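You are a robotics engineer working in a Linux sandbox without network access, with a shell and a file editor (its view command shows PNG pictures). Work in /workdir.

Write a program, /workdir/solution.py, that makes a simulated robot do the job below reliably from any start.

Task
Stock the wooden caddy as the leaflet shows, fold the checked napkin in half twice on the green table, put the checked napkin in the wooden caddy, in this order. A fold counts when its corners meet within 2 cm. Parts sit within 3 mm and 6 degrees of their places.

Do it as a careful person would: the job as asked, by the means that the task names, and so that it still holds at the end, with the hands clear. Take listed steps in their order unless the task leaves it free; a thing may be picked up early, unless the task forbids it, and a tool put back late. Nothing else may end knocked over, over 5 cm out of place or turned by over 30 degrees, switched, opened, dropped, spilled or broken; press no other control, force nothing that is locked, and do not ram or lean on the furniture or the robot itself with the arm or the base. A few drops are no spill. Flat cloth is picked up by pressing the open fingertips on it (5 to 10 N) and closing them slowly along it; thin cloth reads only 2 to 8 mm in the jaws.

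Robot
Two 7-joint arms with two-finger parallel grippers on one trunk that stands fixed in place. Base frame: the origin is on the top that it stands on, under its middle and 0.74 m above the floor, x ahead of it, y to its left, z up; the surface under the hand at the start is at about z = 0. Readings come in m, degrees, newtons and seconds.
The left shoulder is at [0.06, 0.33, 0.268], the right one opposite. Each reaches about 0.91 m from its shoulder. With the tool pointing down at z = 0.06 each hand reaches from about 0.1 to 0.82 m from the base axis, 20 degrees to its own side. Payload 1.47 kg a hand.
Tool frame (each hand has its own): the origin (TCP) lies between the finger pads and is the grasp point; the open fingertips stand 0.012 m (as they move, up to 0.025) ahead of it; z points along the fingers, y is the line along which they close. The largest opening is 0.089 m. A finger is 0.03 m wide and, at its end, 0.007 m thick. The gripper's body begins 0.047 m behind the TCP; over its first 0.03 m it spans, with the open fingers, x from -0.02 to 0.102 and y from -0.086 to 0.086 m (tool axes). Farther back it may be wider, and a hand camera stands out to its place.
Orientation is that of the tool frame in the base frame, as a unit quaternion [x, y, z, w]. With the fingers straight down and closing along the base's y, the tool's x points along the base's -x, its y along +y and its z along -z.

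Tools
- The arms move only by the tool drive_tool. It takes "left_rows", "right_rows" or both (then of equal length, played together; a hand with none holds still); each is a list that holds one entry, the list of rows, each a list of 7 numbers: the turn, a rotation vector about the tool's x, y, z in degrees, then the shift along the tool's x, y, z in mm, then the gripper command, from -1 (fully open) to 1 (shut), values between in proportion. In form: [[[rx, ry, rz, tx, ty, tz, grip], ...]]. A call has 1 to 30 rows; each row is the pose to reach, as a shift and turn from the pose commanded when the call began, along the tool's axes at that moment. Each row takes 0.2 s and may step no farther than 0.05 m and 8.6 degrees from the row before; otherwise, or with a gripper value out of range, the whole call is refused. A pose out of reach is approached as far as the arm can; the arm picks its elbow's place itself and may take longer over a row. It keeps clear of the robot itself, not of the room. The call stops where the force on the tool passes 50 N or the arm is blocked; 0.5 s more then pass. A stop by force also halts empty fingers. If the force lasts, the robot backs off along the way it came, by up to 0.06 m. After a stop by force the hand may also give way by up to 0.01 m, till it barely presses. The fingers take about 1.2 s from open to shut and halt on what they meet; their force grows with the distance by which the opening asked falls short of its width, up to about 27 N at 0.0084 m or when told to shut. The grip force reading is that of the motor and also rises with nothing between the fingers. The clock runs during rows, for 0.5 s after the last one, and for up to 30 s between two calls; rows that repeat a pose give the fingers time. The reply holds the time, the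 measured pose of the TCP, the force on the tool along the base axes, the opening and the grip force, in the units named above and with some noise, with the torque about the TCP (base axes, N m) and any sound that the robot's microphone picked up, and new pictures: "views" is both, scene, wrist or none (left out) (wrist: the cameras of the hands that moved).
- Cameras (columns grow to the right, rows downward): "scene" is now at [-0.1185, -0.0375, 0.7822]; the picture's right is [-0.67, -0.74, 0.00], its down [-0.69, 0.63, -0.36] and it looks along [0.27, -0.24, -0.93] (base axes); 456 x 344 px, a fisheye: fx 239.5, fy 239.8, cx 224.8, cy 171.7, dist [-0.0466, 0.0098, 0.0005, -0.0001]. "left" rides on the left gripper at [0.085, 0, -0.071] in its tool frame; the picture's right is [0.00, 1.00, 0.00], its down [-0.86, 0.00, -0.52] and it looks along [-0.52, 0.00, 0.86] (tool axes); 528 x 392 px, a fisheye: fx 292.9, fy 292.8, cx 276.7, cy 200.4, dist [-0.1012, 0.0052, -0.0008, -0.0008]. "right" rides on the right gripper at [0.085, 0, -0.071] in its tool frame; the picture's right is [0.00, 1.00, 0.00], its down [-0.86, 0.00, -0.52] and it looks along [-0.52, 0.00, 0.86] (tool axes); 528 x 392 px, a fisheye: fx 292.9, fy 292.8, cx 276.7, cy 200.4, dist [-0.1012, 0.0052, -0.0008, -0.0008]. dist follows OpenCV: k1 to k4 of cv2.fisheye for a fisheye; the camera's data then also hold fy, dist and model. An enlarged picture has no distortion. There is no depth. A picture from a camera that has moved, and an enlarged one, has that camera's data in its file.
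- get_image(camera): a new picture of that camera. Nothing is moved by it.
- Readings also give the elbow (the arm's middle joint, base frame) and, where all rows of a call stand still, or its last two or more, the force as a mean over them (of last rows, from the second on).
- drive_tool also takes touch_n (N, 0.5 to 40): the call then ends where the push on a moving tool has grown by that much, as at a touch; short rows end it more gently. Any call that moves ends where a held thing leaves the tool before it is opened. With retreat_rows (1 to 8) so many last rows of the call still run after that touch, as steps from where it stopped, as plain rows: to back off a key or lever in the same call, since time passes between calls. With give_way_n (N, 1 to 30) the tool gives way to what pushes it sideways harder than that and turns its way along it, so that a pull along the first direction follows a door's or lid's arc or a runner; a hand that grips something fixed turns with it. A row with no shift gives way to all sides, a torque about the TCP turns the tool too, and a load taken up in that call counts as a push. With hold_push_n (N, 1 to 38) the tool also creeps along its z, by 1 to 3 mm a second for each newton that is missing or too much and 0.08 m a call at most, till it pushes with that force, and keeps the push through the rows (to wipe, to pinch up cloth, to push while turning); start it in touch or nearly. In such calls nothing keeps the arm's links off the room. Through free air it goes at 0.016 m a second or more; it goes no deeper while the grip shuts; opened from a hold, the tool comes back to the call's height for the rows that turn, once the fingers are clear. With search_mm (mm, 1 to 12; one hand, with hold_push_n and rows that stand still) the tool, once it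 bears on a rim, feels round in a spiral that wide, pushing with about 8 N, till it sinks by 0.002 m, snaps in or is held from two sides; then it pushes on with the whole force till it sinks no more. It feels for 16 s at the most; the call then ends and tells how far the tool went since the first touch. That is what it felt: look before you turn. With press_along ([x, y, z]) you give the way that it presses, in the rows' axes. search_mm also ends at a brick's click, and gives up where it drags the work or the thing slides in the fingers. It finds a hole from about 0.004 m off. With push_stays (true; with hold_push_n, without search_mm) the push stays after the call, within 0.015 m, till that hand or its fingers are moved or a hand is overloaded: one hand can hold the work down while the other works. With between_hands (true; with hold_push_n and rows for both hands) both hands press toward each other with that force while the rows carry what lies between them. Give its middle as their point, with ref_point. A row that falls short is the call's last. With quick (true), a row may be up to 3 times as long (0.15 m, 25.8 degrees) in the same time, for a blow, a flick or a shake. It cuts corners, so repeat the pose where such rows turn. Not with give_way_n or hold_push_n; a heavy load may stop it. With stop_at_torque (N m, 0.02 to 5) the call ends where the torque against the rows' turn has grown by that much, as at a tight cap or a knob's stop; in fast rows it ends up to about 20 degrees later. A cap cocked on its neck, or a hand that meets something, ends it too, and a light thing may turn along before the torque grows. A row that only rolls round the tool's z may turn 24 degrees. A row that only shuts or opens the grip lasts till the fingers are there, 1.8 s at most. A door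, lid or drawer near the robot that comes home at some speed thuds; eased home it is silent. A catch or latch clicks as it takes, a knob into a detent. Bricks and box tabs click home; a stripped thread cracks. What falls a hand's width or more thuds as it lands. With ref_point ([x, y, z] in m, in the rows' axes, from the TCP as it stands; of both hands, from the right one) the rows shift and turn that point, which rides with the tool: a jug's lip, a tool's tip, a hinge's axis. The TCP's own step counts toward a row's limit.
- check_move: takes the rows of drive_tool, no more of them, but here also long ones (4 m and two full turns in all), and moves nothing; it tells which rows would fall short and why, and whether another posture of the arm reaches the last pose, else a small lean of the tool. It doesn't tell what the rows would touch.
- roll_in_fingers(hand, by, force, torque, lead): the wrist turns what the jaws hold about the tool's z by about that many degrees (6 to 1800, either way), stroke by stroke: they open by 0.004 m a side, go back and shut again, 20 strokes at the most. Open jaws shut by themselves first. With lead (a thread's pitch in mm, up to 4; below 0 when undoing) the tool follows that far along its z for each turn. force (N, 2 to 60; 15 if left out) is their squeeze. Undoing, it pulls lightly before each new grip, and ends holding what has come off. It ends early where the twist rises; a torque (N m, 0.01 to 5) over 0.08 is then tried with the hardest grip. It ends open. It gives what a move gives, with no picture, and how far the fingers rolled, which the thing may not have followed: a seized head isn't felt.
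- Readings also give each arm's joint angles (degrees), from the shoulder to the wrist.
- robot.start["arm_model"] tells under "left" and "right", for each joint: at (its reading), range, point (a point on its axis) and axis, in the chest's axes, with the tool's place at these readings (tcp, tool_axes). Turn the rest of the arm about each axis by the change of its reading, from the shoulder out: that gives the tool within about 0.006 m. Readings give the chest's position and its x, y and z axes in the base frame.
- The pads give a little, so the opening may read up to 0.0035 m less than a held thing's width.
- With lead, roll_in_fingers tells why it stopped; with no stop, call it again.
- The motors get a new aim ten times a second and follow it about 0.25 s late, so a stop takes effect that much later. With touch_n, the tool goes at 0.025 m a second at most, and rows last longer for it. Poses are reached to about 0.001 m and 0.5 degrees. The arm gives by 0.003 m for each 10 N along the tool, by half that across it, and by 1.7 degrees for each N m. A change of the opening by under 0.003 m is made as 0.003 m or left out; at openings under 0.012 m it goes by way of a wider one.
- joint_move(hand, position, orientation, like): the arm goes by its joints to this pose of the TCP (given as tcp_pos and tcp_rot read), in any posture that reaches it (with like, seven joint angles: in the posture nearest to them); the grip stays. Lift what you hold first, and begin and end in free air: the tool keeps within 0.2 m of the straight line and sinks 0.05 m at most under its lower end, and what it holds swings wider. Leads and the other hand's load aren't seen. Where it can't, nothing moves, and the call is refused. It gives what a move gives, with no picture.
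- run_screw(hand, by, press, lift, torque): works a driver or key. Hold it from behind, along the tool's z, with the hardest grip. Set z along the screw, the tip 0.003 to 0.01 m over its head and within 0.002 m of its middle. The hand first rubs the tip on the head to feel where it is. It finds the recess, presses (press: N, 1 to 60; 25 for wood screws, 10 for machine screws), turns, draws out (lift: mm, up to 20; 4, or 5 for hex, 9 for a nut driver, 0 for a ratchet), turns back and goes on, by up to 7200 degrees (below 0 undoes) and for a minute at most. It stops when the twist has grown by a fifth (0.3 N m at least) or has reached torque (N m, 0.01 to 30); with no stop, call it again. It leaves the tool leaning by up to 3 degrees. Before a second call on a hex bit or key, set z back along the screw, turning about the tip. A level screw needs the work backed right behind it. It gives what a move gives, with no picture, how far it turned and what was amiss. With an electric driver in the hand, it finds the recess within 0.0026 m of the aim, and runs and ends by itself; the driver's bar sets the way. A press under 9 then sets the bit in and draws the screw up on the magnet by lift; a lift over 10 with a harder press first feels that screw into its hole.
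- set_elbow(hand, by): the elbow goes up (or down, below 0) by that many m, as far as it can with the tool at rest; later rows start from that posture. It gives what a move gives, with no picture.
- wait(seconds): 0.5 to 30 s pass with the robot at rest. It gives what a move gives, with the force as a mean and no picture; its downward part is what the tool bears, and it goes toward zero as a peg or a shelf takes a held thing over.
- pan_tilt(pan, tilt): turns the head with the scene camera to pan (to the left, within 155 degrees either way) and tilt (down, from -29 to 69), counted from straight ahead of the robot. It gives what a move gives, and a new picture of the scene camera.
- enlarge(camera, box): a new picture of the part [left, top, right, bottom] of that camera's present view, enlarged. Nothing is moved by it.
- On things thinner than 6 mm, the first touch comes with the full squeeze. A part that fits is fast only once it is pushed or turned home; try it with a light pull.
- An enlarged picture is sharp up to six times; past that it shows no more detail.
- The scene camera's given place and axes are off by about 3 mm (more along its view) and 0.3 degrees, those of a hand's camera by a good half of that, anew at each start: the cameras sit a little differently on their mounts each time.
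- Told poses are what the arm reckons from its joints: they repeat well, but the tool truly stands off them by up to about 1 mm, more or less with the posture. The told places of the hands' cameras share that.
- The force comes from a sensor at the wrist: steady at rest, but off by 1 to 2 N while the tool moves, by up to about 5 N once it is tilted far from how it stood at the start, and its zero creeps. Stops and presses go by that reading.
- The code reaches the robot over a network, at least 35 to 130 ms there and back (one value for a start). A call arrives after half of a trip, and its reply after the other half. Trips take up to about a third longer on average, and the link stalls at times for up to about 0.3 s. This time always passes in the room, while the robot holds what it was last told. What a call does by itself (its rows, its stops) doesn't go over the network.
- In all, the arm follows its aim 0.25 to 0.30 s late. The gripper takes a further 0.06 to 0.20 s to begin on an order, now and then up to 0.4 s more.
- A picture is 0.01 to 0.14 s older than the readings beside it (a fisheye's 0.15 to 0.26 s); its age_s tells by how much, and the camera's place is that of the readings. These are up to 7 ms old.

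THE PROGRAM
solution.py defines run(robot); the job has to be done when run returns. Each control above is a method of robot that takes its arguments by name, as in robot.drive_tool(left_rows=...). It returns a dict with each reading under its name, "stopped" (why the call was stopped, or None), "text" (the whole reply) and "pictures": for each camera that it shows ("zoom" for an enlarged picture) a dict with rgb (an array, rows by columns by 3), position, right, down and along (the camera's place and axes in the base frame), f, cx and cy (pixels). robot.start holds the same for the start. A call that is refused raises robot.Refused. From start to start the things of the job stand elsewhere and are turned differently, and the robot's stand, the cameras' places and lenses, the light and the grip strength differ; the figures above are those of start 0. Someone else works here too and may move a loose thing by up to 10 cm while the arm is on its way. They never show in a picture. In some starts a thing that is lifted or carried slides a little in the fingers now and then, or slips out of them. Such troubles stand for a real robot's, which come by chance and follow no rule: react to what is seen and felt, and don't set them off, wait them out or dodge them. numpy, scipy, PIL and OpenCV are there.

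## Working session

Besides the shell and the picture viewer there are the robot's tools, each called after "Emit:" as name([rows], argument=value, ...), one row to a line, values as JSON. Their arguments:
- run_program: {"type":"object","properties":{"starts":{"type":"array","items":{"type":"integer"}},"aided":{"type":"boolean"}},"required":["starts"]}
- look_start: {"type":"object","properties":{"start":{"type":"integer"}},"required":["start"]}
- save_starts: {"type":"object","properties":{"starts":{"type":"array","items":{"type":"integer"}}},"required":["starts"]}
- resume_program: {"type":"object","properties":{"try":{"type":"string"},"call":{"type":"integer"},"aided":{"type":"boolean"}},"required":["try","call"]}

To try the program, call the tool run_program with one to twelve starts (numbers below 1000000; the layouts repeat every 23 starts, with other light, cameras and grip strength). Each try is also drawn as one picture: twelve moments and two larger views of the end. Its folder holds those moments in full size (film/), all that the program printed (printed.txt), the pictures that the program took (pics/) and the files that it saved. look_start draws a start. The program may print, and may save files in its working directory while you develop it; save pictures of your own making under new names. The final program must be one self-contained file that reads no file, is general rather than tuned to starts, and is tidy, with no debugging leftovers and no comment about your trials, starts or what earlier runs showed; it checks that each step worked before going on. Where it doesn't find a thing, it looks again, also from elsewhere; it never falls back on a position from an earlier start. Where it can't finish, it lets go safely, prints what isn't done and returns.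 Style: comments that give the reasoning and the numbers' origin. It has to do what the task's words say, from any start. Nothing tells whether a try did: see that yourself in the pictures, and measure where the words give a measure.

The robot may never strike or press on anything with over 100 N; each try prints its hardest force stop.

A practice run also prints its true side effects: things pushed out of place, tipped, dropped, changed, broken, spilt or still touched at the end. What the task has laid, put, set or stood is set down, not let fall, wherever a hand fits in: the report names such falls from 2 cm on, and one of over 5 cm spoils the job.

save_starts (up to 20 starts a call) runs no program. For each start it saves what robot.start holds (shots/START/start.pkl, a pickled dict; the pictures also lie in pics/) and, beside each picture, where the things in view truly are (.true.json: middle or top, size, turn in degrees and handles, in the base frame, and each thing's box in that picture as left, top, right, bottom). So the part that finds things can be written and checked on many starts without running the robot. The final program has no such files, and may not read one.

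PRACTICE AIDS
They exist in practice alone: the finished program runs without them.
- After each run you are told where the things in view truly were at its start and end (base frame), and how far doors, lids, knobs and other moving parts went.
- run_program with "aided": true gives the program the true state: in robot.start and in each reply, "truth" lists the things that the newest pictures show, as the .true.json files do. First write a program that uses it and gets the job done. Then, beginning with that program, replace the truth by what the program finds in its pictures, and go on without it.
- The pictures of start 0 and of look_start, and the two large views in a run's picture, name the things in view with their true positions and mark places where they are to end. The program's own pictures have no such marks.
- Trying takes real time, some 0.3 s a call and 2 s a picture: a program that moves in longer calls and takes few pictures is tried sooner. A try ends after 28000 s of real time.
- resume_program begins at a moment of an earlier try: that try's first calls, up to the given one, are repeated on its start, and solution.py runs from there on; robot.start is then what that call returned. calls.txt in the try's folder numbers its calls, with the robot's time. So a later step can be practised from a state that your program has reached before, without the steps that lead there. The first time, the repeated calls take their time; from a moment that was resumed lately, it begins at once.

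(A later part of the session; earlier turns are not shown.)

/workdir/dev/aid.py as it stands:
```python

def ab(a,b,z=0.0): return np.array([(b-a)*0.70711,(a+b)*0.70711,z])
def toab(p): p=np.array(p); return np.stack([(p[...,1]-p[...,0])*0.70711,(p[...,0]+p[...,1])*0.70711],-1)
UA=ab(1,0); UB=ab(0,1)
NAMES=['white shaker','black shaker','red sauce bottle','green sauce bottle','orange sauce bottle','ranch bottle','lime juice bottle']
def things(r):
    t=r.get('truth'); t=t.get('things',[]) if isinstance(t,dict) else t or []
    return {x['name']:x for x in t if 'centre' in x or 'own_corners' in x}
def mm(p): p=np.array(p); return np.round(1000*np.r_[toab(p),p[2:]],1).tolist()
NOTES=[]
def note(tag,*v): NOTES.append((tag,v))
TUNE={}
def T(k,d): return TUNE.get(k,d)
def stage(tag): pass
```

```bash
cd /workdir; ls src dev tmp | head -120; wc -l src/*.py; cat mk.sh mkp.sh
```

```text
dev:
aid.py
e1.py
e10.py
e11.py
e12.py
e13.py
e14.py
e15.py
e16.py
e17.py
e18.py
e19.py
e2.py
e20.py
e3.py
e4.py
e5.py
e6.py
e7.py
e8.py
e9.py
full.py
lib0.py
log.py
mid_70_hands.txt
mid_80_fold.txt
old70.txt
old70b.txt
old_70_fold.txt
res.py
x.py

src:
10_base.py
20_view.py
30_caddy.py
40_bottles.py
50_stock.py
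60_cloth.py
70_hands.py
80_fold.py
90_run.py

tmp:
a.png
b.png
c.png
el.py
g.py
h.py
j.py
k.py
l.py
mont.py
mounts.pkl
n.py
o.py
p.py
q.py
s.py
src_072
src_081
t1.py
t2.py
t3.py
t4.py
t5.py
tab.py
u.py
v.sh
w.py
x.py
z.py
  168 src/10_base.py
  108 src/20_view.py
  112 src/30_caddy.py
  135 src/40_bottles.py
  212 src/50_stock.py
  146 src/60_cloth.py
   92 src/70_hands.py
  422 src/80_fold.py
   23 src/90_run.py
 1418 total
#!/bin/bash
cd /workdir; cat src/*.py dev/aid.py dev/log.py dev/$1.py > solution.py; python3 -c "import solution"
#!/bin/bash
cd /workdir; cat src/*.py dev/aid.py dev/log.py dev/$1.py > solution.py; echo "PARAM=$2" >> solution.py; python3 -c "import solution"
```

```bash
cd /workdir; cat src/10_base.py src/20_view.py
```

```text
from contextlib import suppress
from itertools import chain

import cv2
import numpy as np
from scipy.optimize import least_squares
from scipy.spatial.transform import Rotation as Rot

# ---------------------------------------------------------------------------
# The robot (figures from its data sheet unless said otherwise)
# ---------------------------------------------------------------------------
HANDS = ("left", "right")
SIDE = {"left": 1, "right": -1}
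SHOULDER = {"left": np.array([0.06, 0.33, 0.0]), "right": np.array([0.06, -0.33, 0.0])}
MAST = np.zeros(3)     # it carries the head
UP = np.array([0.0, 0.0, 1.0])
FULL_OPEN = 0.089
TIP = 0.025            # nearly shut fingertips stand this far ahead of the TCP
ROW_TURN = 7.5         # degrees a row, under the limit of 8.6


class Trouble(Exception):
    """A step can't be finished; the text says what is wrong."""


def unit(v):
    v = np.asarray(v, float)
    return v / np.linalg.norm(v, axis=-1, keepdims=True)


def at(p, z=0.0):
    """The point p, set to the height z."""
    return np.array([p[0], p[1], z], float)


def way(degrees):
    """Level unit vector with that heading."""
    return np.array([np.cos(np.radians(degrees)), np.sin(np.radians(degrees)), 0.0])


def heading(v):
    return np.degrees(np.arctan2(v[1], v[0]))


def wrap(degrees):
    return (degrees + 180) % 360 - 180


def left_of(v):
    return np.cross(UP, v)


def apart(p, q):
    """Level distance."""
    return float(np.hypot(p[0] - q[0], p[1] - q[1]))


def down(facing):
    """Fingers straight down; the hand's camera stands behind them and looks along `facing`."""
    return Rot.from_euler("z", heading(facing), degrees=True) * Rot.from_euler("y", 180, degrees=True)


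def lean(rot, toward, degrees):
    """That orientation with the hand's body leaning toward a level direction."""
    return Rot.from_rotvec(left_of(unit(toward)) * np.radians(degrees)) * rot


def by_tip(point, rot):
    """Pose of the TCP that puts the fingertips at that point."""
    return np.asarray(point, float) - rot.apply([0, 0, TIP]), rot


class Rig:
    """Moves the arms through poses given in the base frame and keeps the newest readings."""

    def __init__(self, robot):
        self.robot = robot
        self.read = dict(robot.start)
        self.opening = {hand: FULL_OPEN for hand in HANDS}     # as last commanded

    def call(self, tool, **arguments):
        try:
            reply = getattr(self.robot, tool)(**arguments)
        except self.robot.Refused as refusal:
            raise Trouble(f"the robot refuses a {tool}: {refusal}")
        self.read.update(reply)
        return reply

    def pos(self, hand):
        return np.array(self.read[hand + "_tcp_pos"])

    def rot(self, hand):
        return Rot.from_quat(self.read[hand + "_tcp_rot"])

    def tip(self, hand):
        return self.pos(hand) + self.rot(hand).apply([0, 0, TIP])

    def facing(self, hand):
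        return unit(at(self.rot(hand).apply([-1, 0, 0])))

    def width(self, hand):
        return self.read[hand + "_gripper_width"]

    def force(self, hand):
        return np.array(self.read[hand + "_force"])

    def torque(self, hand):
        return np.array(self.read[hand + "_wrist_torque"])

    def play(self, paths, **options):
        """Runs rows of (position, orientation, opening) per hand; returns why it stopped, or None.

        Rows count from the commanded pose. Taking the measured pose for it makes
        each call take out the following error that the one before left."""
        count = max(map(len, paths.values()))
        base = {hand: (self.pos(hand), self.rot(hand)) for hand in paths}
        for first in range(0, count, 30):
            rows = {}
            for hand, path in paths.items():
                part = (path + path[-1:] * (count - len(path)))[first:first + 30]
                origin, back = base[hand][0], base[hand][1].inv()
                rows[hand + "_rows"] = [[np.r_[(back * rot).as_rotvec(degrees=True), 1000 * back.apply(pos - origin),
                                               1 - 2 * opening / FULL_OPEN].tolist() for pos, rot, opening in part]]
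                base[hand], self.opening[hand] = part[-1][:2], part[-1][2]
            stopped = self.call("drive_tool", views="none", **rows, **options)["stopped"]
            if stopped:
                return stopped
        return None

    def move(self, routes, step=0.04, opening=None, rest=0, **options):
        """Takes the hands in step along straight lines through their lists of (position, orientation)."""
        paths = {hand: [] for hand in routes}
        now = {hand: (self.pos(hand), self.rot(hand)) for hand in routes}
        for goals in zip(*routes.values()):
            legs = {hand: (pos - now[hand][0], (now[hand][1].inv() * rot).as_rotvec())
                    for hand, (pos, rot) in zip(routes, goals)}
            count = max(int(max(np.linalg.norm(shift) / step, np.degrees(np.linalg.norm(turn)) / ROW_TURN)) + 1
                        for shift, turn in legs.values())
            for hand, (shift, turn) in legs.items():
                paths[hand] += [(now[hand][0] + shift * part, now[hand][1] * Rot.from_rotvec(turn * part),
                                 self.opening[hand] if opening is None else opening)
                                for part in np.arange(1, count + 1) / count]
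            now = dict(zip(routes, goals))
        return self.play({hand: path + path[-1:] * rest for hand, path in paths.items()}, **options)

    def go(self, hand, pos, rot=None, **options):
        return self.move({hand: [(pos, self.rot(hand) if rot is None else rot)]}, **options)

    def shift(self, hands, by, **options):
        return self.move({hand: [(self.pos(hand) + by, self.rot(hand))] for hand in hands}, **options)

    def stay(self, hand, rows=1, opening=None, **options):
        opening = self.opening[hand] if opening is None else opening
        return self.play({hand: [(self.pos(hand), self.rot(hand), opening)] * rows}, **options)

    @staticmethod
    def wrist_angle(hand, pos, facing):
        """The last joint's angle with the tool down and the elbow straight above the arm's line."""
        return wrap(SIDE[hand] * (heading(facing) - heading(pos - SHOULDER[hand]) - 180))

    def swing(self, hand, pos, facing, aside=0):
        """A move by the joints into the elbow-up posture, which unwinds the wrist if need be.

        Straight moves let the elbow drift, at last into a joint's end. `aside` turns it outward, in degrees."""
        like = [aside - SIDE[hand] * heading(pos - SHOULDER[hand]), 10, -aside, 110, 0, 60,
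                self.wrist_angle(hand, pos, facing)]
        return self.call("joint_move", hand=hand, position=pos.tolist(), like=[float(a) for a in like],
                         orientation=down(facing).as_quat().tolist())["stopped"]


# ---------------------------------------------------------------------------
# Pictures
# ---------------------------------------------------------------------------
class View:
    """A picture with its camera's place and lens."""

    def __init__(self, picture):
        self.lens = picture
        self.eye = np.array(picture["position"], float)
        self.axes = np.array([picture[key] for key in ("right", "down", "along")], float)
        # Tone = (log red/green, log blue/green, log brightness). Light and colour cast only
        # add to it, so tones are told as differences from the green table's.
        self.rgb = cv2.GaussianBlur(np.asarray(picture["rgb"], np.float32), (0, 0), 0.7)
        log = np.log(self.rgb + 4)
        self.tone = np.dstack([log[..., 0] - log[..., 1], log[..., 2] - log[..., 1], log.max(2)])
        # The table is the greenest of the dull surfaces and fills over a tenth of any picture.
        tones = cv2.resize(self.tone, None, fx=1 / 6, fy=1 / 6, interpolation=cv2.INTER_AREA).reshape(-1, 3)
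        dull = tones[(np.abs(tones[:, :2]).max(1) < 0.3) & (tones[:, 2] > np.log(25))]
        if len(dull):
            self.tone -= np.median(dull[np.argsort(dull[:, 0] + 0.3 * dull[:, 1])[:len(tones) // 8]], 0)

    def pixels(self, points, mount=None):
        """Where points show; mount is a trial error of the camera (shift, turn) in its own axes."""
        seen = (np.asarray(points) - self.eye) @ self.axes.T
        if mount is not None:
            seen = Rot.from_rotvec(mount[3:]).inv().apply(seen - mount[:3])
        x, y, z = np.moveaxis(seen, -1, 0)
        lens = self.lens
        if lens.get("model") == "fisheye":
            radius = np.hypot(x, y) + 1e-9
            angle = np.arctan2(radius, z)
            scale = angle * np.polyval([*lens["dist"][::-1], 1], angle ** 2) / radius
        else:
            scale = 1 / np.maximum(z, 1e-6)
        return np.stack([lens["cx"] + lens["f"] * x * scale, lens["cy"] + lens.get("fy", lens["f"]) * y * scale], -1)

    def remount(self, mount):
        self.eye = self.eye + mount[:3] @ self.axes
        self.axes = Rot.from_rotvec(mount[3:]).inv().as_matrix() @ self.axes
        return self

    def sample(self, points, image=None):
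        """The tones (or that image's values) at those points, NaN outside the picture."""
        image = self.tone if image is None else image
        uv = self.pixels(points).astype(np.float32)
        flat = uv.reshape(-1, 2)
        padded = np.pad(flat, ((0, -len(flat) % 1024), (0, 0))).reshape(-1, 1024, 2)   # remap wants a short side
        values = cv2.remap(image, padded, None, cv2.INTER_LINEAR, borderValue=(np.nan,) * 4)
        return values.reshape(-1, *image.shape[2:])[:len(flat)].reshape(*uv.shape[:-1], *image.shape[2:])


class Grid:
    """Square cells on a level plane; columns run along `axis`, rows to its left."""

    def __init__(self, middle, half, cell, axis=(1.0, 0.0, 0.0)):
        self.cell, self.u = cell, np.array(axis, float)
        self.v = left_of(self.u)
        columns, rows = (np.broadcast_to(half, 2) / cell).astype(int)
        self.origin = np.asarray(middle) - cell * (columns * self.u + rows * self.v)
        self.points = self.point(np.stack(np.meshgrid(np.arange(2 * columns + 1), np.arange(2 * rows + 1)), -1))

    def point(self, index):
        """Base-frame point of (column, row)."""
        return self.origin + self.cell * np.asarray(index) @ np.array([self.u, self.v])

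    def index(self, point):
        return (np.asarray(point) - self.origin) @ np.array([self.u, self.v]).T / self.cell


def across(view, points, tangents):
    """Unit normals of an outline as the camera sees it: square to the line of sight and the outline."""
    return unit(np.cross(tangents, points - view.eye))


def edge_profiles(view, points, normals, reach, contrast):
    """How strong an edge lies at each offset along the normals; `contrast` rates a step in tone.

    The step is taken over 3 pixels, about the blur of these cameras."""
    half = 1.5 * np.linalg.norm(points.mean(0) - view.eye) / view.lens["f"]
    offsets = np.arange(-reach, reach + 1e-9, half / 4)
    line = points[:, None] + offsets[:, None] * normals[:, None]
    inner, outer = (view.sample(line + side * half * normals[:, None]) for side in (-1, 1))
    return offsets, np.nan_to_num(contrast(outer - inner))


def best_shift(outlines, shifts):
    """Of the trial shifts, the one that lays the outlines (profiles, normals) on the most edges; and its score."""
    scores = np.mean([np.mean([np.interp(shifts @ normal, offsets, row, 0, 0) for normal, row in zip(normals, rows)], 0)
                      for (offsets, rows), normals in outlines], 0)
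    return shifts[np.argmax(scores)], scores.max()


def lattice(*steps):
    """All sums of one vector from each of the lists."""
    total = np.zeros((1, 3))
    for vectors in steps:
        total = (total[:, None] + np.asarray(vectors)).reshape(-1, 3)
    return total


def span(axis, reach, count):
    return np.linspace(-reach, reach, count)[:, None] * np.asarray(axis, float)


def level_shifts(reach, count):
    return lattice(span([1, 0, 0], reach, count), span([0, 1, 0], reach, count))
```

```bash
cd /workdir; cat src/30_caddy.py src/40_bottles.py
```

```text
# ---------------------------------------------------------------------------
# The caddy: a row of seven holes in a block, and a tray beside it (measured on the thing)
# ---------------------------------------------------------------------------
HOLES, PITCH, HOLE_RADIUS = 7, 0.040, 0.016
BLOCK_TOP, HOLE_FLOOR = 0.030, 0.008
TRAY_FROM_ROW = 0.161                       # middle of the tray's floor from the row of holes
TRAY_SIZE, TRAY_FLOOR, WALL = (0.270, 0.232), 0.006, 0.01
WOOD = np.array([0.36, -0.29])              # its colour, as a tone


class Caddy:
    """Pose of the caddy: `middle` of the row of holes, and `along` the row from the first hole to the last.

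    Seen from the tray, the first hole is on the left; so the tray lies to the right of `along`."""

    def __init__(self, middle, along):
        self.middle, self.along = at(middle, BLOCK_TOP), unit(at(along))
        self.front = -left_of(self.along)
        self.tray = at(self.middle + TRAY_FROM_ROW * self.front, TRAY_FLOOR)

    def hole(self, number):
        return self.middle + (number - (HOLES - 1) / 2) * PITCH * self.along

    def fitted(self, centres):
        """The pose that fits the measured holes {number: centre}; fewer than three leave its turn as it is."""
        numbers, points = np.array(list(centres)), np.array(list(centres.values()))
        along = self.along if len(centres) < 3 else unit((numbers - numbers.mean()) @ points)
        return Caddy(points.mean(0) - (numbers.mean() - (HOLES - 1) / 2) * PITCH * along, along)


def woodness(tones):
    return np.exp(-np.sum((tones[..., :2] - WOOD) ** 2, -1) / 0.22 ** 2)


def search_caddy(view, grid, first=0, roughly=None):
    """Looks over the grid for the row of holes that are still empty, from number `first` on.

    A hole is a dark disc ringed by wood. `roughly` is the row's direction to within 60 degrees."""
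    tones = view.sample(grid.points)
    wood = np.nan_to_num(woodness(tones)).astype(np.float32)
    light = np.nan_to_num(tones[..., 2], nan=-1)
    count = int(0.022 / grid.cell)
    radius = grid.cell * np.hypot(*np.mgrid[-count:count + 1, -count:count + 1])

    def mean(image, inner, outer):
        kernel = ((radius >= inner) & (radius < outer)).astype(np.float32)
        return cv2.filter2D(image, -1, kernel / kernel.sum())

    dark = np.clip((mean(light, 0.017, 0.022) - mean(light, 0, 0.014)) * mean(wood, 0.017, 0.022), 0, 0.5)
    dark = dark + 1e-3 * cv2.GaussianBlur(dark, (0, 0), 3)          # no ties on the clipped tops
    peaks = np.argwhere((dark == cv2.dilate(dark, np.ones((9, 9)))) & (dark > 0.12))[:, ::-1]

    def read(image, points):
        index = np.clip(np.rint(grid.index(points)).astype(int), 0, np.array(image.shape[::-1]) - 1)
        return image[index[..., 1], index[..., 0]]

    def woody(caddy):
        return read(wood, caddy.tray + lattice(span(caddy.along, 0.12, 9), span(caddy.front, 0.1, 7))).mean()

    best, found = 0.1, None
    turns = range(0, 360) if roughly is None else heading(roughly) + np.array(sorted(range(-60, 61), key=abs))
    for peak in grid.point(peaks):
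        for along in map(way, turns):
            caddy = Caddy(peak + ((HOLES - 1) / 2 - first) * PITCH * along, along)
            darkness = read(dark, caddy.hole(np.arange(first, HOLES)[:, None]))
            # The weakest hole counts most: a row taken one hole off has one on bare wood.
            score = min(darkness.min() * 2, darkness.mean())
            # The row looks the same from either end; the tray's side is the one with more wood.
            if score > best and woody(caddy) > max(0.3, woody(Caddy(caddy.middle, -along))):
                best, found = score, caddy
    return found


def measure_holes(view, caddy, first=0):
    """Centres {number: point} of the empty holes that show clearly within half a pitch of where they should be."""
    radial = np.array([way(angle) for angle in np.arange(0, 360, 7.5)])

    def snap(centres, reach):
        outlines = []
        for centre in centres:
            rim = centre + HOLE_RADIUS * radial
            normals = across(view, rim, -left_of(radial))
            outlines.append((edge_profiles(view, rim, normals, 1.5 * reach, lambda step: np.tanh(step[..., 2] / 0.6)),
                             normals))
        return best_shift(outlines, level_shifts(reach, 39))

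    # Only steep views count: a slanting one turns an error in height into a level one.
    steep = [n for n in range(first, HOLES) if unit(view.eye - caddy.hole(n))[2] > 0.75]
    common = snap([caddy.hole(n) for n in steep], 0.019)[0] if steep else 0
    centres = {}
    for number in steep:
        centre = caddy.hole(number) + common
        shift, strength = snap([centre], 0.003)
        if strength > 0.35 and not np.isnan(view.sample(centre + shift + 1.2 * HOLE_RADIUS * radial)).any():
            centres[number] = centre + shift
    return centres


def fit_mount(sightings, caddy):
    """The hand camera's error on its mount, from the holes seen with the hand facing opposite ways.

    sightings: (view, centres). The error turns with the hand and the caddy doesn't, which parts them."""
    def misfit(guess):
        mount, trial = guess[:6], Caddy(caddy.middle + [*guess[6:8], 0], way(heading(caddy.along) + guess[8]))
        pixels = [view.pixels([trial.hole(n) for n in centres], mount) - view.pixels(list(centres.values()))
                  for view, centres in sightings]
        # Weights: 0.3 px for a hole; the data sheet's 2 mm and 0.2 degrees for the mount.
        return np.r_[np.concatenate(pixels).ravel() / 0.3, mount[:3] / 0.002, mount[3:] / np.radians(0.2)]

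    return least_squares(misfit, np.zeros(9), x_scale=[0.001] * 8 + [0.1]).x[:6]


# ---------------------------------------------------------------------------
# The bottles and shakers
# ---------------------------------------------------------------------------
RADIUS = 0.015
BOARD_TOP = 0.008
BODY_SPOTS = 15        # spots at which a body's tone is read: five heights by three sides
# Profiles as (height, radius), measured in a side view.
BOTTLE = 0.001 * np.array([(1.5, 14.6), (10, 15), (20, 15), (30, 15), (40, 15), (50, 15), (61, 15), (65, 14.2),
                           (71, 11.4), (77.5, 8.8), (85, 8.8), (92.7, 8.8)])
SHAKER = 0.001 * np.array([(1.5, 14.6), (10, 15), (20, 15), (30, 15), (40, 15), (50, 15), (61, 15), (65, 13.7),
                           (71, 13.5), (75, 11.4), (78, 7.5)])


class Kind:
    """One of the things to stock, with its tone and by how much light and gloss change its colour."""

    def __init__(self, name, profile, tone, spread):
        self.name, self.profile, self.tone = name, profile, np.array(tone)
        self.spread = np.array([spread, spread, 0.55])

    def likeness(self, tones, parts=3):
        """0 to 1; with parts=2 brightness is left out."""
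        return np.nan_to_num(np.exp(-np.sum(((tones - self.tone) / self.spread)[..., :parts] ** 2, -1)))


# The leaflet's steps, which fill the holes from left to right as the caddy's labels say too.
LEAFLET = [Kind("salt", SHAKER, (0.09, 0.06, 0.3), 0.12), Kind("pepper", SHAKER, (0.08, 0.11, -0.95), 0.16),
           Kind("hot sauce", BOTTLE, (0.9, -0.02, 0.0), 0.35), Kind("mild sauce", BOTTLE, (-0.26, -0.35, -0.3), 0.25),
           Kind("smoky sauce", BOTTLE, (0.59, -0.4, 0.27), 0.25), Kind("ranch", BOTTLE, (-0.17, 0.39, -0.15), 0.22),
           Kind("lime juice", BOTTLE, (0.18, -0.85, 0.1), 0.4)]


def silhouette(view, profile, foot, axis=UP):
    """Points of a bottle's outline with their normals, and spots on its near side, then on its top."""
    eye = view.eye - foot
    height = eye @ axis
    far = np.linalg.norm(eye - height * axis) + 1e-9
    near = unit(eye - height * axis + 1e-9 * view.axes[0])
    side = np.cross(axis, near)
    # Candidates lie on the profile's circles, among them where the sight grazes the body.
    graze = np.arccos(min(RADIUS / far, 0.9))
    turn = np.r_[np.linspace(-graze, graze, 9)[:-1], np.linspace(graze, 2 * np.pi - graze, 11)[:-1]]
    radial = np.tile(np.outer(np.cos(turn), near) + np.outer(np.sin(turn), side), (len(profile), 1))
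    levels, radii = np.repeat(profile, len(turn), 0).T
    points = radii[:, None] * radial + levels[:, None] * axis
    # One is on the outline if the line of sight through it cuts none of the circles.
    rays = points - eye
    cuts = eye + rays[:, None] * ((profile[:, 0] - height) / (levels[:, None] - height + 1e-9))[..., None]
    off_axis = np.linalg.norm(cuts - profile[:, :1] * axis, axis=-1)
    normals = across(view, foot + points, np.cross(axis, radial))
    normals *= np.sign(np.sum(normals * radial, 1))[:, None]
    clear = off_axis > profile[:, 1] - 0.0002
    keep = clear.all(1)
    if profile is SHAKER:                   # the seam under the steel top is its plainest line
        keep |= (levels == SHAKER[7, 0]) & clear[:, 8:].all(1)
    body = lattice(np.linspace(0.008, 0.056, 5)[:, None] * axis,
                   [RADIUS * (np.cos(a) * near + np.sin(a) * side) for a in (-0.6, 0, 0.6)])
    top = lattice([profile[-1, 0] * axis], span(near, 0.007, 5), span(side, 0.007, 5))
    return foot + points[keep], normals[keep], foot + np.r_[body, top]


def step_size(step):
    """0 to 1 for a step in tone; shading changes brightness more readily than colour."""
    return np.tanh(np.linalg.norm(step * [1, 1, 0.6], axis=-1) / 0.25)


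def rate(view, kinds, points, normals, body):
    """For poses on the leading axes: how well an outline of each kind's colour stands out there."""
    inside, outside = (view.sample(points + side * 0.003 * normals) for side in (-1, 1))
    edges = np.nan_to_num(step_size(inside - outside)).mean(-1)
    shown = view.sample(body)
    tone = np.median(shown[..., :BODY_SPOTS, :], -2)
    # The shakers have little colour to go by, but their steel tops glint.
    glint = np.clip(np.nan_to_num(shown[..., BODY_SPOTS:, 2]).max(-1) / 0.7, 0.4, 1)
    return np.stack([edges * np.sqrt(kind.likeness(tone)) * kind.likeness(inside, 2).mean(-1)
                     * (glint if kind.profile is SHAKER else 1) for kind in kinds])


def search_bottles(view, kinds, around, reach):
    """The best place {kind: (foot, rating)} for each kind, standing within reach of a point.

    The outline depends only on the distance from under the camera, so it is made once a ring."""
    below, places, ratings = at(view.eye, BOARD_TOP), [], []
    for far in np.arange(max(0.005, apart(around, below) - reach), apart(around, below) + reach, 0.003):
        turns = Rot.from_euler("z", np.arange(0, 2 * np.pi, 0.003 / far)).as_matrix()
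        turns = turns[np.linalg.norm((below + turns[:, :, 0] * far - around)[:, :2], axis=1) < reach]
        rating = np.zeros((len(kinds), len(turns)))
        for profile in (BOTTLE, SHAKER):
            alike = [i for i, kind in enumerate(kinds) if kind.profile is profile]
            if alike and len(turns):
                points, normals, body = silhouette(view, profile, below + [far, 0, 0])
                points, normals, body = (part @ turns.transpose(0, 2, 1)
                                         for part in (points - below, normals, body - below))
                rating[alike] = rate(view, [kinds[i] for i in alike], below + points, normals, below + body)
        places.append(below + turns[:, :, 0] * far)
        ratings.append(rating)
    places, ratings = np.concatenate(places), np.concatenate(ratings, 1)
    return {kind: (places[np.argmax(rating)], rating.max()) for kind, rating in zip(kinds, ratings)}


def snap_bottle(views, kind, foot):
    """Lays a standing bottle's outline on the edges in views from above and aslant; returns its foot.

    The two directions together tell the height, which is that of one of the surfaces it can stand on."""
    fits = []
    for height, odds in ((0.0, 1.0), (BOARD_TOP, 1.15), (BLOCK_TOP, 1.0)):    # in doubt it is still on the board
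        spot = at(foot, height)
        for reach in (0.007, 0.0012):
            parts = []
            for view in views:
                points, normals, _ = silhouette(view, kind.profile, spot)
                parts.append((edge_profiles(view, points, normals, 1.5 * reach, step_size), normals))
            shift, strength = best_shift(parts, level_shifts(reach, 17))
            spot = spot + shift
        fits.append((odds * strength, spot))
    return max(fits, key=lambda fit: fit[0])[1]


def held_foot(view, kind, tcp, rot):
    """Where the held bottle's foot is, in tool axes. A bottle that slides goes down and may lean sideways."""
    sideways, fingers = rot.apply([[0, 1, 0], [0, 0, 1]])
    fits = []
    for depth in np.arange(0.048, 0.1, 0.001):
        points, normals, _ = silhouette(view, kind.profile, tcp + depth * fingers, -fingers)
        level = depth - (points - tcp) @ fingers
        # The foot and the top show; between them the fingers hide the outline.
        foot, top = level < 0.015, (level > 0.063) & (np.abs(normals @ fingers) > 0.3)
        (shift, foot_score), (_, top_score) = (
            best_shift([(edge_profiles(view, points[part], normals[part], 0.004, step_size), normals[part])],
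                       span(sideways, 0.003, 13)) for part in (foot, top))
        colour = kind.likeness(view.sample(points[foot] + shift - 0.004 * normals[foot])).mean()
        fits.append((foot_score * np.sqrt(colour) + top_score, shift @ sideways, depth))
    return np.array([0, *max(fits)[1:]])
```

```bash
cd /workdir; cat src/50_stock.py src/60_cloth.py src/90_run.py
```

```text
class Workplace:
    """What the steps share: the arms, the cameras and where the caddy was last seen."""

    # Out of the head camera's way and over free table, clear of the leaflet's height (0.265 m) on the right.
    PARK = {"left": np.array([0.36, 0.30, 0.24]), "right": np.array([0.42, -0.36, 0.34])}
    HEAD_POSES = [(0, 69), (-50, 60), (50, 60), (-100, 60), (100, 60)]      # the first covers both arms' reach

    def __init__(self, robot):
        self.rig = Rig(robot)
        self.mount = {hand: np.zeros(6) for hand in HANDS}
        self.caddy = None

    def look(self, hand):
        return View(self.rig.call("get_image", camera=hand)["pictures"][hand]).remount(self.mount[hand])

    def look_with_head(self, pan, tilt):
        self.rig.call("pan_tilt", pan=pan, tilt=tilt)
        self.rig.call("wait", seconds=0.5)                  # pictures lag, and the head has to be at rest
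        return View(self.rig.call("get_image", camera="scene")["pictures"]["scene"])

    def unfold_arms(self):
        """From any posture into the elbow-up one. A joint move may sag by 5 cm, so it starts high."""
        self.rig.move({hand: [(at(self.rig.pos(hand), 0.38), self.rig.rot(hand))] for hand in HANDS})
        for hand in HANDS:
            self.rig.swing(hand, at(self.PARK[hand], 0.38), way(180))

    def park(self):
        """Up till the fingertips clear the bottles, then by the joints, since the wrists may have to unwind."""
        rig = self.rig
        rig.move({hand: [(at(rig.pos(hand), max(0.22, rig.pos(hand)[2])), rig.rot(hand))] for hand in HANDS})
        if apart(rig.pos("left"), rig.pos("right")) < 0.3:  # too near each other to turn
            first = min(HANDS, key=lambda hand: apart(rig.pos(hand), self.PARK[hand]))
            rig.go(first, self.PARK[first])
        for hand in HANDS:
            rig.swing(hand, self.PARK[hand], way(150))

    def find_caddy(self, first=0):
        """Finds the caddy by its empty holes, to about a centimetre."""
        roughly = self.caddy and self.caddy.along
        reach = Grid([0.35, 0, BLOCK_TOP], (0.55, 0.8), 0.002)
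        views = chain(map(self.look, HANDS[::-1] if self.caddy else ()),
                      (self.look_with_head(*pose) for pose in self.HEAD_POSES), map(self.look, HANDS))
        for view in views:
            caddy = search_caddy(view, reach, first, roughly)
            if caddy:
                self.caddy = caddy
                return
        raise Trouble("I can't find the caddy's holes")


class Stocker:
    """Puts the seven things in their holes with the hand on the caddy's side."""

    GRIP = 0.056           # TCP above the foot: the gripper's body then clears the 0.101 m tall neighbours
    HOVER = 0.16           # open fingertips pass over the bottles
    CARRY = 0.205          # a held bottle passes over them even after sliding by 4 cm
    SURVEY = 0.28

    def __init__(self, place):
        self.place, self.rig = place, place.rig
        self.hand = "right" if place.caddy.middle[1] < 0 else "left"
        self.standing = {}                                  # kind: foot, of those not yet stocked

    @property
    def facing(self):
        """The camera then stands over the empty holes, and the fingers close across the row."""
        return -self.place.caddy.along

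    def view_from(self, pos, facing=None, **options):
        self.rig.go(self.hand, pos, down(self.facing if facing is None else facing), rest=2, **options)
        return self.place.look(self.hand)

    def calibrate(self):
        """The holes leave 1 mm of play, less than the hand camera's error; so that is measured first."""
        place = self.place
        for _ in range(3):
            spot, sightings = at(place.caddy.middle, 0.22), []
            for facing in (-self.facing, self.facing):
                self.rig.swing(self.hand, at(spot, 0.28), facing)
                view = self.view_from(spot, facing)
                sightings.append((view, measure_holes(view, place.caddy)))
            if all(len(centres) >= 3 for _, centres in sightings):
                place.mount[self.hand] = fit_mount(sightings, place.caddy)
                place.caddy = place.caddy.fitted({**sightings[0][1], **sightings[1][1]})
                return
            self.rig.go(self.hand, place.PARK[self.hand])
            place.find_caddy()
        raise Trouble("I can't see the caddy's holes from close by")

    def survey(self, kind, attempt):
        """Looks from above for all that is still to stock, around the caddy until `kind` shows."""
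        caddy = self.place.caddy
        todo = LEAFLET[LEAFLET.index(kind):]
        spots = [caddy.tray + far * caddy.along + side * caddy.front
                 for far in (-0.2, -0.1, 0.05, 0.2) for side in (-0.04, 0.08)]
        for spot in np.roll(spots, -attempt, 0):
            if 0.25 < apart(spot, SHOULDER[self.hand]) < 0.7:
                self.rig.go(self.hand, at(self.rig.pos(self.hand), self.SURVEY))
                found = search_bottles(self.view_from(at(spot, self.SURVEY)), todo, spot, 0.24)
                self.standing = {each: foot for each, (foot, rating) in found.items() if rating > 0.25}
                if kind in self.standing:
                    return

    def grip_facing(self, kind):
        """A turn of the hand at which the open fingers, 5 cm to each side with their links, have room."""
        foot = self.standing[kind]
        others = np.array([at(p - foot) for each, p in self.standing.items() if each is not kind] + [[1, 1, 0]])

        def room(facing):
            return np.hypot(others @ facing, np.maximum(np.abs(others @ left_of(facing)) - 0.045, 0)).min()

        facings = [way(heading(self.facing) + turn) for turn in (0, 20, -20, 40, -40, 60, -60, 80, -80, 100, -100)]
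        return max((f for f in facings if abs(self.rig.wrist_angle(self.hand, foot, f)) < 165),
                   key=lambda facing: min(room(facing), 0.03))

    def locate(self, kind):
        """Ends with the open hand over the thing, just seen there; returns its foot."""
        for attempt in range(8):
            if kind not in self.standing:
                self.survey(kind, attempt)
                if kind not in self.standing:
                    break
            guess, facing = self.standing[kind], self.grip_facing(kind)
            over = at(guess, self.HOVER)
            views = [self.view_from(over + ahead * facing, facing, opening=0.055) for ahead in (0.06, 0)]
            foot, rating = search_bottles(views[1], [kind], guess, 0.04)[kind]
            if rating < 0.28:
                del self.standing[kind]
                continue
            self.standing[kind] = foot = snap_bottle(views, kind, foot)
            if apart(foot, guess) < 0.012:                  # else it has been moved, maybe between the views
                return foot
        raise Trouble(f"I can't find the {kind.name} standing anywhere")

    def holds(self):
        """Body or, after a slide, shoulder."""
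        return 0.014 < self.rig.width(self.hand) < 0.034

    def pick(self, kind):
        rig, hand = self.rig, self.hand
        foot = self.locate(kind)
        rig.go(hand, at(foot, self.HOVER - 0.02))
        rig.go(hand, foot + self.GRIP * UP, touch_n=6)
        if rig.pos(hand)[2] < foot[2] + self.GRIP + 0.004:  # nothing was in the fingers' way
            rig.stay(hand, opening=0)
            if self.holds() and not rig.go(hand, at(foot, self.CARRY)) and self.holds():
                return True
        self.withdraw()
        return False

    def withdraw(self):
        self.rig.stay(self.hand, opening=0.048)
        self.rig.go(self.hand, at(self.rig.pos(self.hand), max(self.HOVER, self.rig.pos(self.hand)[2])))

    def insert(self, kind, number):
        """Sets the held thing down on the floor of its hole; False if it left the hand on the way."""
        place, rig, hand = self.place, self.rig, self.hand
        for _ in range(6):
            rig.go(hand, at(rig.pos(hand), self.CARRY))
            view = self.view_from(at(place.caddy.hole(number), self.CARRY))
            if not self.holds():
                return False
            centres = measure_holes(view, place.caddy, number)
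            if number not in centres:
                rig.go(hand, at(place.caddy.middle, self.SURVEY), rest=2)
                place.find_caddy(number)
                continue
            place.caddy = place.caddy.fitted(centres)
            foot = held_foot(view, kind, rig.pos(hand), rig.rot(hand))
            rot = down(self.facing)
            seat = at(place.caddy.hole(number), HOLE_FLOOR) - rot.apply(foot)
            # The second, short move takes out what the first leaves over.
            rig.go(hand, at(seat, 0.14), rot)
            rig.go(hand, at(seat, 0.135), rot)
            rig.go(hand, seat - 0.007 * UP, rot, touch_n=5)
            halfway = seat[2] + (BLOCK_TOP - HOLE_FLOOR) / 2
            if self.holds() and rig.pos(hand)[2] > halfway:             # it stands on the rim
                rig.stay(hand, 3, hold_push_n=5, search_mm=4)
            if self.holds() and rig.pos(hand)[2] < halfway:
                return True
        raise Trouble(f"the {kind.name} won't go into its hole")

    def stands_in_hole(self, kind, number):
        """From above, its top hides the hole's wooden floor, and the caddy is still where it was."""
        caddy = self.place.caddy
        hole = caddy.hole(number)
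        view = self.view_from(at(hole, self.CARRY) + 0.05 * self.facing)
        top = view.sample(at(hole, HOLE_FLOOR + kind.profile[-1, 0]) + level_shifts(0.004, 5))
        block = view.sample(hole + lattice(span(caddy.front, 0.018, 2), span(caddy.along, 0.015, 2)))
        note('stands', woodness(top).mean(), woodness(block).mean(), len(measure_holes(view, caddy, number + 1)))  # DEV
        return woodness(top).mean() < 0.3 < woodness(block).mean() and (
            number == HOLES - 1 or number + 1 in measure_holes(view, caddy, number + 1))

    def stock(self, kind, number):
        for _ in range(6):
            if self.pick(kind):
                seated = self.insert(kind, number)
                self.withdraw()
                del self.standing[kind]
                if seated and self.stands_in_hole(kind, number):
                    return
        raise Trouble(f"I can't get the {kind.name} into its hole")

    def put_down(self):
        """Stands a thing that is still in the hand on the tray's floor."""
        if self.holds() and self.rig.opening[self.hand] == 0:
            self.rig.move({self.hand: [(at(spot, self.CARRY), down(self.facing))
                                       for spot in (self.rig.pos(self.hand), self.place.caddy.tray)]})
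            self.rig.go(self.hand, self.place.caddy.tray + (self.GRIP - 0.01) * UP, touch_n=5)
        self.withdraw()


# ---------------------------------------------------------------------------
# The napkin in pictures
# ---------------------------------------------------------------------------
NAPKIN, CHECK = 0.33, 0.0165           # its side and that of one check, measured on it
STRIPES, PLAIN = [(0, 0), (0, 1), (1, 0), (1, 1)], [(2, 2)]


def shades(view):
    """The picture as 0 for the ground and 2, 3, 4 for white, pink and red checks.

    Redness tells them apart in any shade; wood is as red as pink but yellower."""
    redness, blueness = view.tone[..., 0], view.tone[..., 1]
    cloth = np.clip((blueness + 0.12 * redness + 0.09) / 0.04, 0, 1)
    return (np.interp(redness, [0.06, 0.21, 0.4, 0.72], [0, 2, 3, 4]) * cloth).astype(np.float32)


def largest_outline(grid, mask):
    """Outline of the mask's largest patch, as points; none if it is empty."""
    outlines = cv2.findContours(mask.astype(np.uint8), cv2.RETR_EXTERNAL, cv2.CHAIN_APPROX_NONE)[0]
    return grid.point(max(outlines, key=cv2.contourArea)[:, 0]) if outlines else np.zeros((0, 3))


def napkin_outline(view, grid):
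    """The napkin's outline, or None. Even in a heap it is over 0.1 m across, and part of it is red."""
    shade = np.nan_to_num(view.sample(grid.points, shades(view)))
    near_red = cv2.dilate((shade > 3.5).astype(np.uint8), np.ones((int(4 * CHECK / grid.cell),) * 2))
    mask = cv2.medianBlur((shade > 1).astype(np.uint8), 5) & near_red
    outline = largest_outline(grid, mask)
    return outline if len(outline) and cv2.contourArea(outline[:, :2].astype(np.float32)) > 0.01 else None


class Patch:
    """The smallest rectangle round an outline; its `size` counts along `roughly` first, then across."""

    def __init__(self, outline, roughly):
        points = outline[:, :2].astype(np.float32)
        self.along = way(heading(roughly) + (cv2.minAreaRect(points)[2] - heading(roughly) + 45) % 90 - 45)
        axes = np.array([self.along, left_of(self.along)])
        low, high = (outline @ axes.T).min(0), (outline @ axes.T).max(0)
        self.outline, self.middle, self.size = outline, (low + high) / 2 @ axes, high - low
        self.filled = cv2.contourArea(points) / self.size.prod()

    def reach(self, point, toward, band=0.02):
        """How far the outline lies from a point in that direction, as the mean over a band."""
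        offsets = self.outline - point
        far = offsets[np.abs(offsets @ left_of(toward)) < band] @ toward
        return np.median(far[far > far.mean()]) if len(far) > 10 else np.nan


def table_edge(view, napkin):
    """A point on the table's edge beyond the napkin, and the way out there."""
    grid = Grid(at(napkin), 0.5, 0.004)
    tones = view.sample(grid.points)
    green = (np.abs(np.nan_to_num(tones[..., :2], nan=1)).max(-1) < 0.07).astype(np.uint8)
    outline = largest_outline(grid, cv2.medianBlur(green, 7))
    best, edge = 40, None                                   # at least 40 cells of straight edge
    for out in map(way, heading(napkin) + np.arange(-80, 80, 0.5)):
        far = outline @ out
        points = outline[far > far.max() - 0.008]
        # The picture's own border is no edge: there has to be floor in sight beyond it.
        points = points[view.sample(points + 0.04 * out)[:, 2] > -1.5]
        if len(points) > best:
            best, edge = len(points), points
    if edge is None:
        return None
    out = left_of(np.linalg.svd(edge - edge.mean(0), full_matrices=False)[2][0])
    return edge.mean(0), out * np.sign(out @ edge.mean(0))


class Corner:
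    """A corner of the napkin: the cloth lies between the hems `first` and `second`, which is to its left.

    stripes tells for each hem whether a red stripe runs along it. With an even number of
    checks a side, opposite hems differ in that."""

    def __init__(self, point, first, stripes, misfit):
        self.point, self.first, self.second = point, first, left_of(first)
        self.stripes, self.misfit = stripes, misfit

    def inside(self, by):
        return self.point + by * (self.first + self.second)


def search_corners(view, around, reach, turns, checks, cell, stripes=STRIPES, rim=0.009):
    """Lays the pattern of a flat corner, so many checks long and with a rim of ground, on the picture.

    Returns the places where it fits best, the best first. With stripes=PLAIN only the outline counts."""
    ceiling = 2 if stripes == PLAIN else 4
    shade = np.minimum(shades(view), ceiling)
    margin = int(rim / cell)
    ticks = cell * np.arange(-margin, int(checks * CHECK / cell))
    x, y = np.meshgrid(ticks, ticks)
    patterns = [cv2.blur(np.where((x < 0) | (y < 0), 0, 2 + (y // CHECK + first) % 2 + (x // CHECK + second) % 2)
                         .clip(0, ceiling).astype(np.float32), (3, 3)) for first, second in stripes]
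    found = []
    for first in map(way, turns):
        grid = Grid(around + ticks.mean() * (first + left_of(first)), reach + np.ptp(ticks) / 2 + cell, cell, first)
        image = np.nan_to_num(view.sample(grid.points, shade), nan=2)
        for kind, pattern in zip(stripes, patterns):
            misfit = cv2.matchTemplate(image, pattern, cv2.TM_SQDIFF) / pattern.size
            lowest = (misfit == cv2.erode(misfit, np.ones((15, 15)))) & (misfit <= max(0.5, misfit.min()))
            found += [Corner(grid.point([column + margin - 0.5, row + margin - 0.5]), first, kind, misfit[row, column])
                      for row, column in np.argwhere(lowest)]
    corners = []
    for corner in sorted(found, key=lambda each: each.misfit):
        if all(apart(corner.point, other.point) > 0.03 for other in corners):
            corners.append(corner)
    return corners


def measure_corner(view, point, first, reach, checks=3, turn=24, **options):
    """The corner near that point and direction: first roughly, then finely."""
    rough = search_corners(view, point, reach, heading(first) + np.arange(-turn, turn + 1, 4), checks, 0.0015, **options)[0]
    options["stripes"] = [rough.stripes]
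    return search_corners(view, rough.point, 0.003, heading(rough.first) + np.arange(-3, 4), checks, 0.0006, **options)[0]


def corner_between(view, point, hems, reach, checks=3, turn=12, **options):
    """Like measure_corner, for two hems in any order, each as (direction, whether it is red or None)."""
    (first, first_red), (_, second_red) = hems if left_of(hems[0][0]) @ hems[1][0] > 0 else hems[::-1]
    stripes = PLAIN if first_red is None else [(first_red, second_red)]
    return measure_corner(view, at(point, 0.003), first, reach, checks, turn, stripes=stripes, **options)


def cloth_share(view, points):
    """The share of the points that show cloth."""
    return np.mean(view.sample(points, shades(view)) > 1)


def find_tray(view, caddy):
    """The caddy as its wooden outline shows it near its last place, or None. The holes are full by then."""
    grid = Grid(at(caddy.tray, BLOCK_TOP), 0.3, 0.002)
    wood = cv2.medianBlur((np.nan_to_num(woodness(view.sample(grid.points))) > 0.4).astype(np.uint8), 5)
    count, labels = cv2.connectedComponents(wood)
    near = np.linalg.norm(grid.points - grid.points.mean((0, 1)), axis=-1) < 0.1       # the floor is wooden too
    outline = largest_outline(grid, labels == 1 + np.argmax(np.bincount(labels[near], minlength=count + 1)[1:]))
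    if len(outline) < 100:
        return None
    patch = Patch(outline, caddy.along)
    note('wood', patch)  # DEV
    if abs(patch.size[0] - TRAY_SIZE[0] - 2 * WALL) > 0.025:
        return None
    front = -left_of(patch.along)
    return Caddy(patch.middle + (patch.size[1] / 2 - WALL - TRAY_SIZE[1] / 2 - TRAY_FROM_ROW) * front, patch.along)


def run(robot):
    place, worker = Workplace(robot), None
    todo = [f"stocking the {kind.name}" for kind in LEAFLET] + ["folding the napkin", "putting the napkin in the caddy"]
    try:
        place.unfold_arms()
        place.find_caddy()
        worker = Stocker(place)
        worker.calibrate()
        for number, kind in enumerate(LEAFLET):
            worker.stock(kind, number)
            todo.pop(0)
        worker = Folder(place)
        packet = worker.fold()
        todo.pop(0)
        worker.stow(packet)
        print("Done: the caddy is stocked, and the napkin lies in it, folded twice.")
    except Trouble as trouble:
        print(f"I have to stop: {trouble}. Not done: {', '.join(todo)}.")
        if worker:
            with suppress(Trouble):
                worker.put_down()
```

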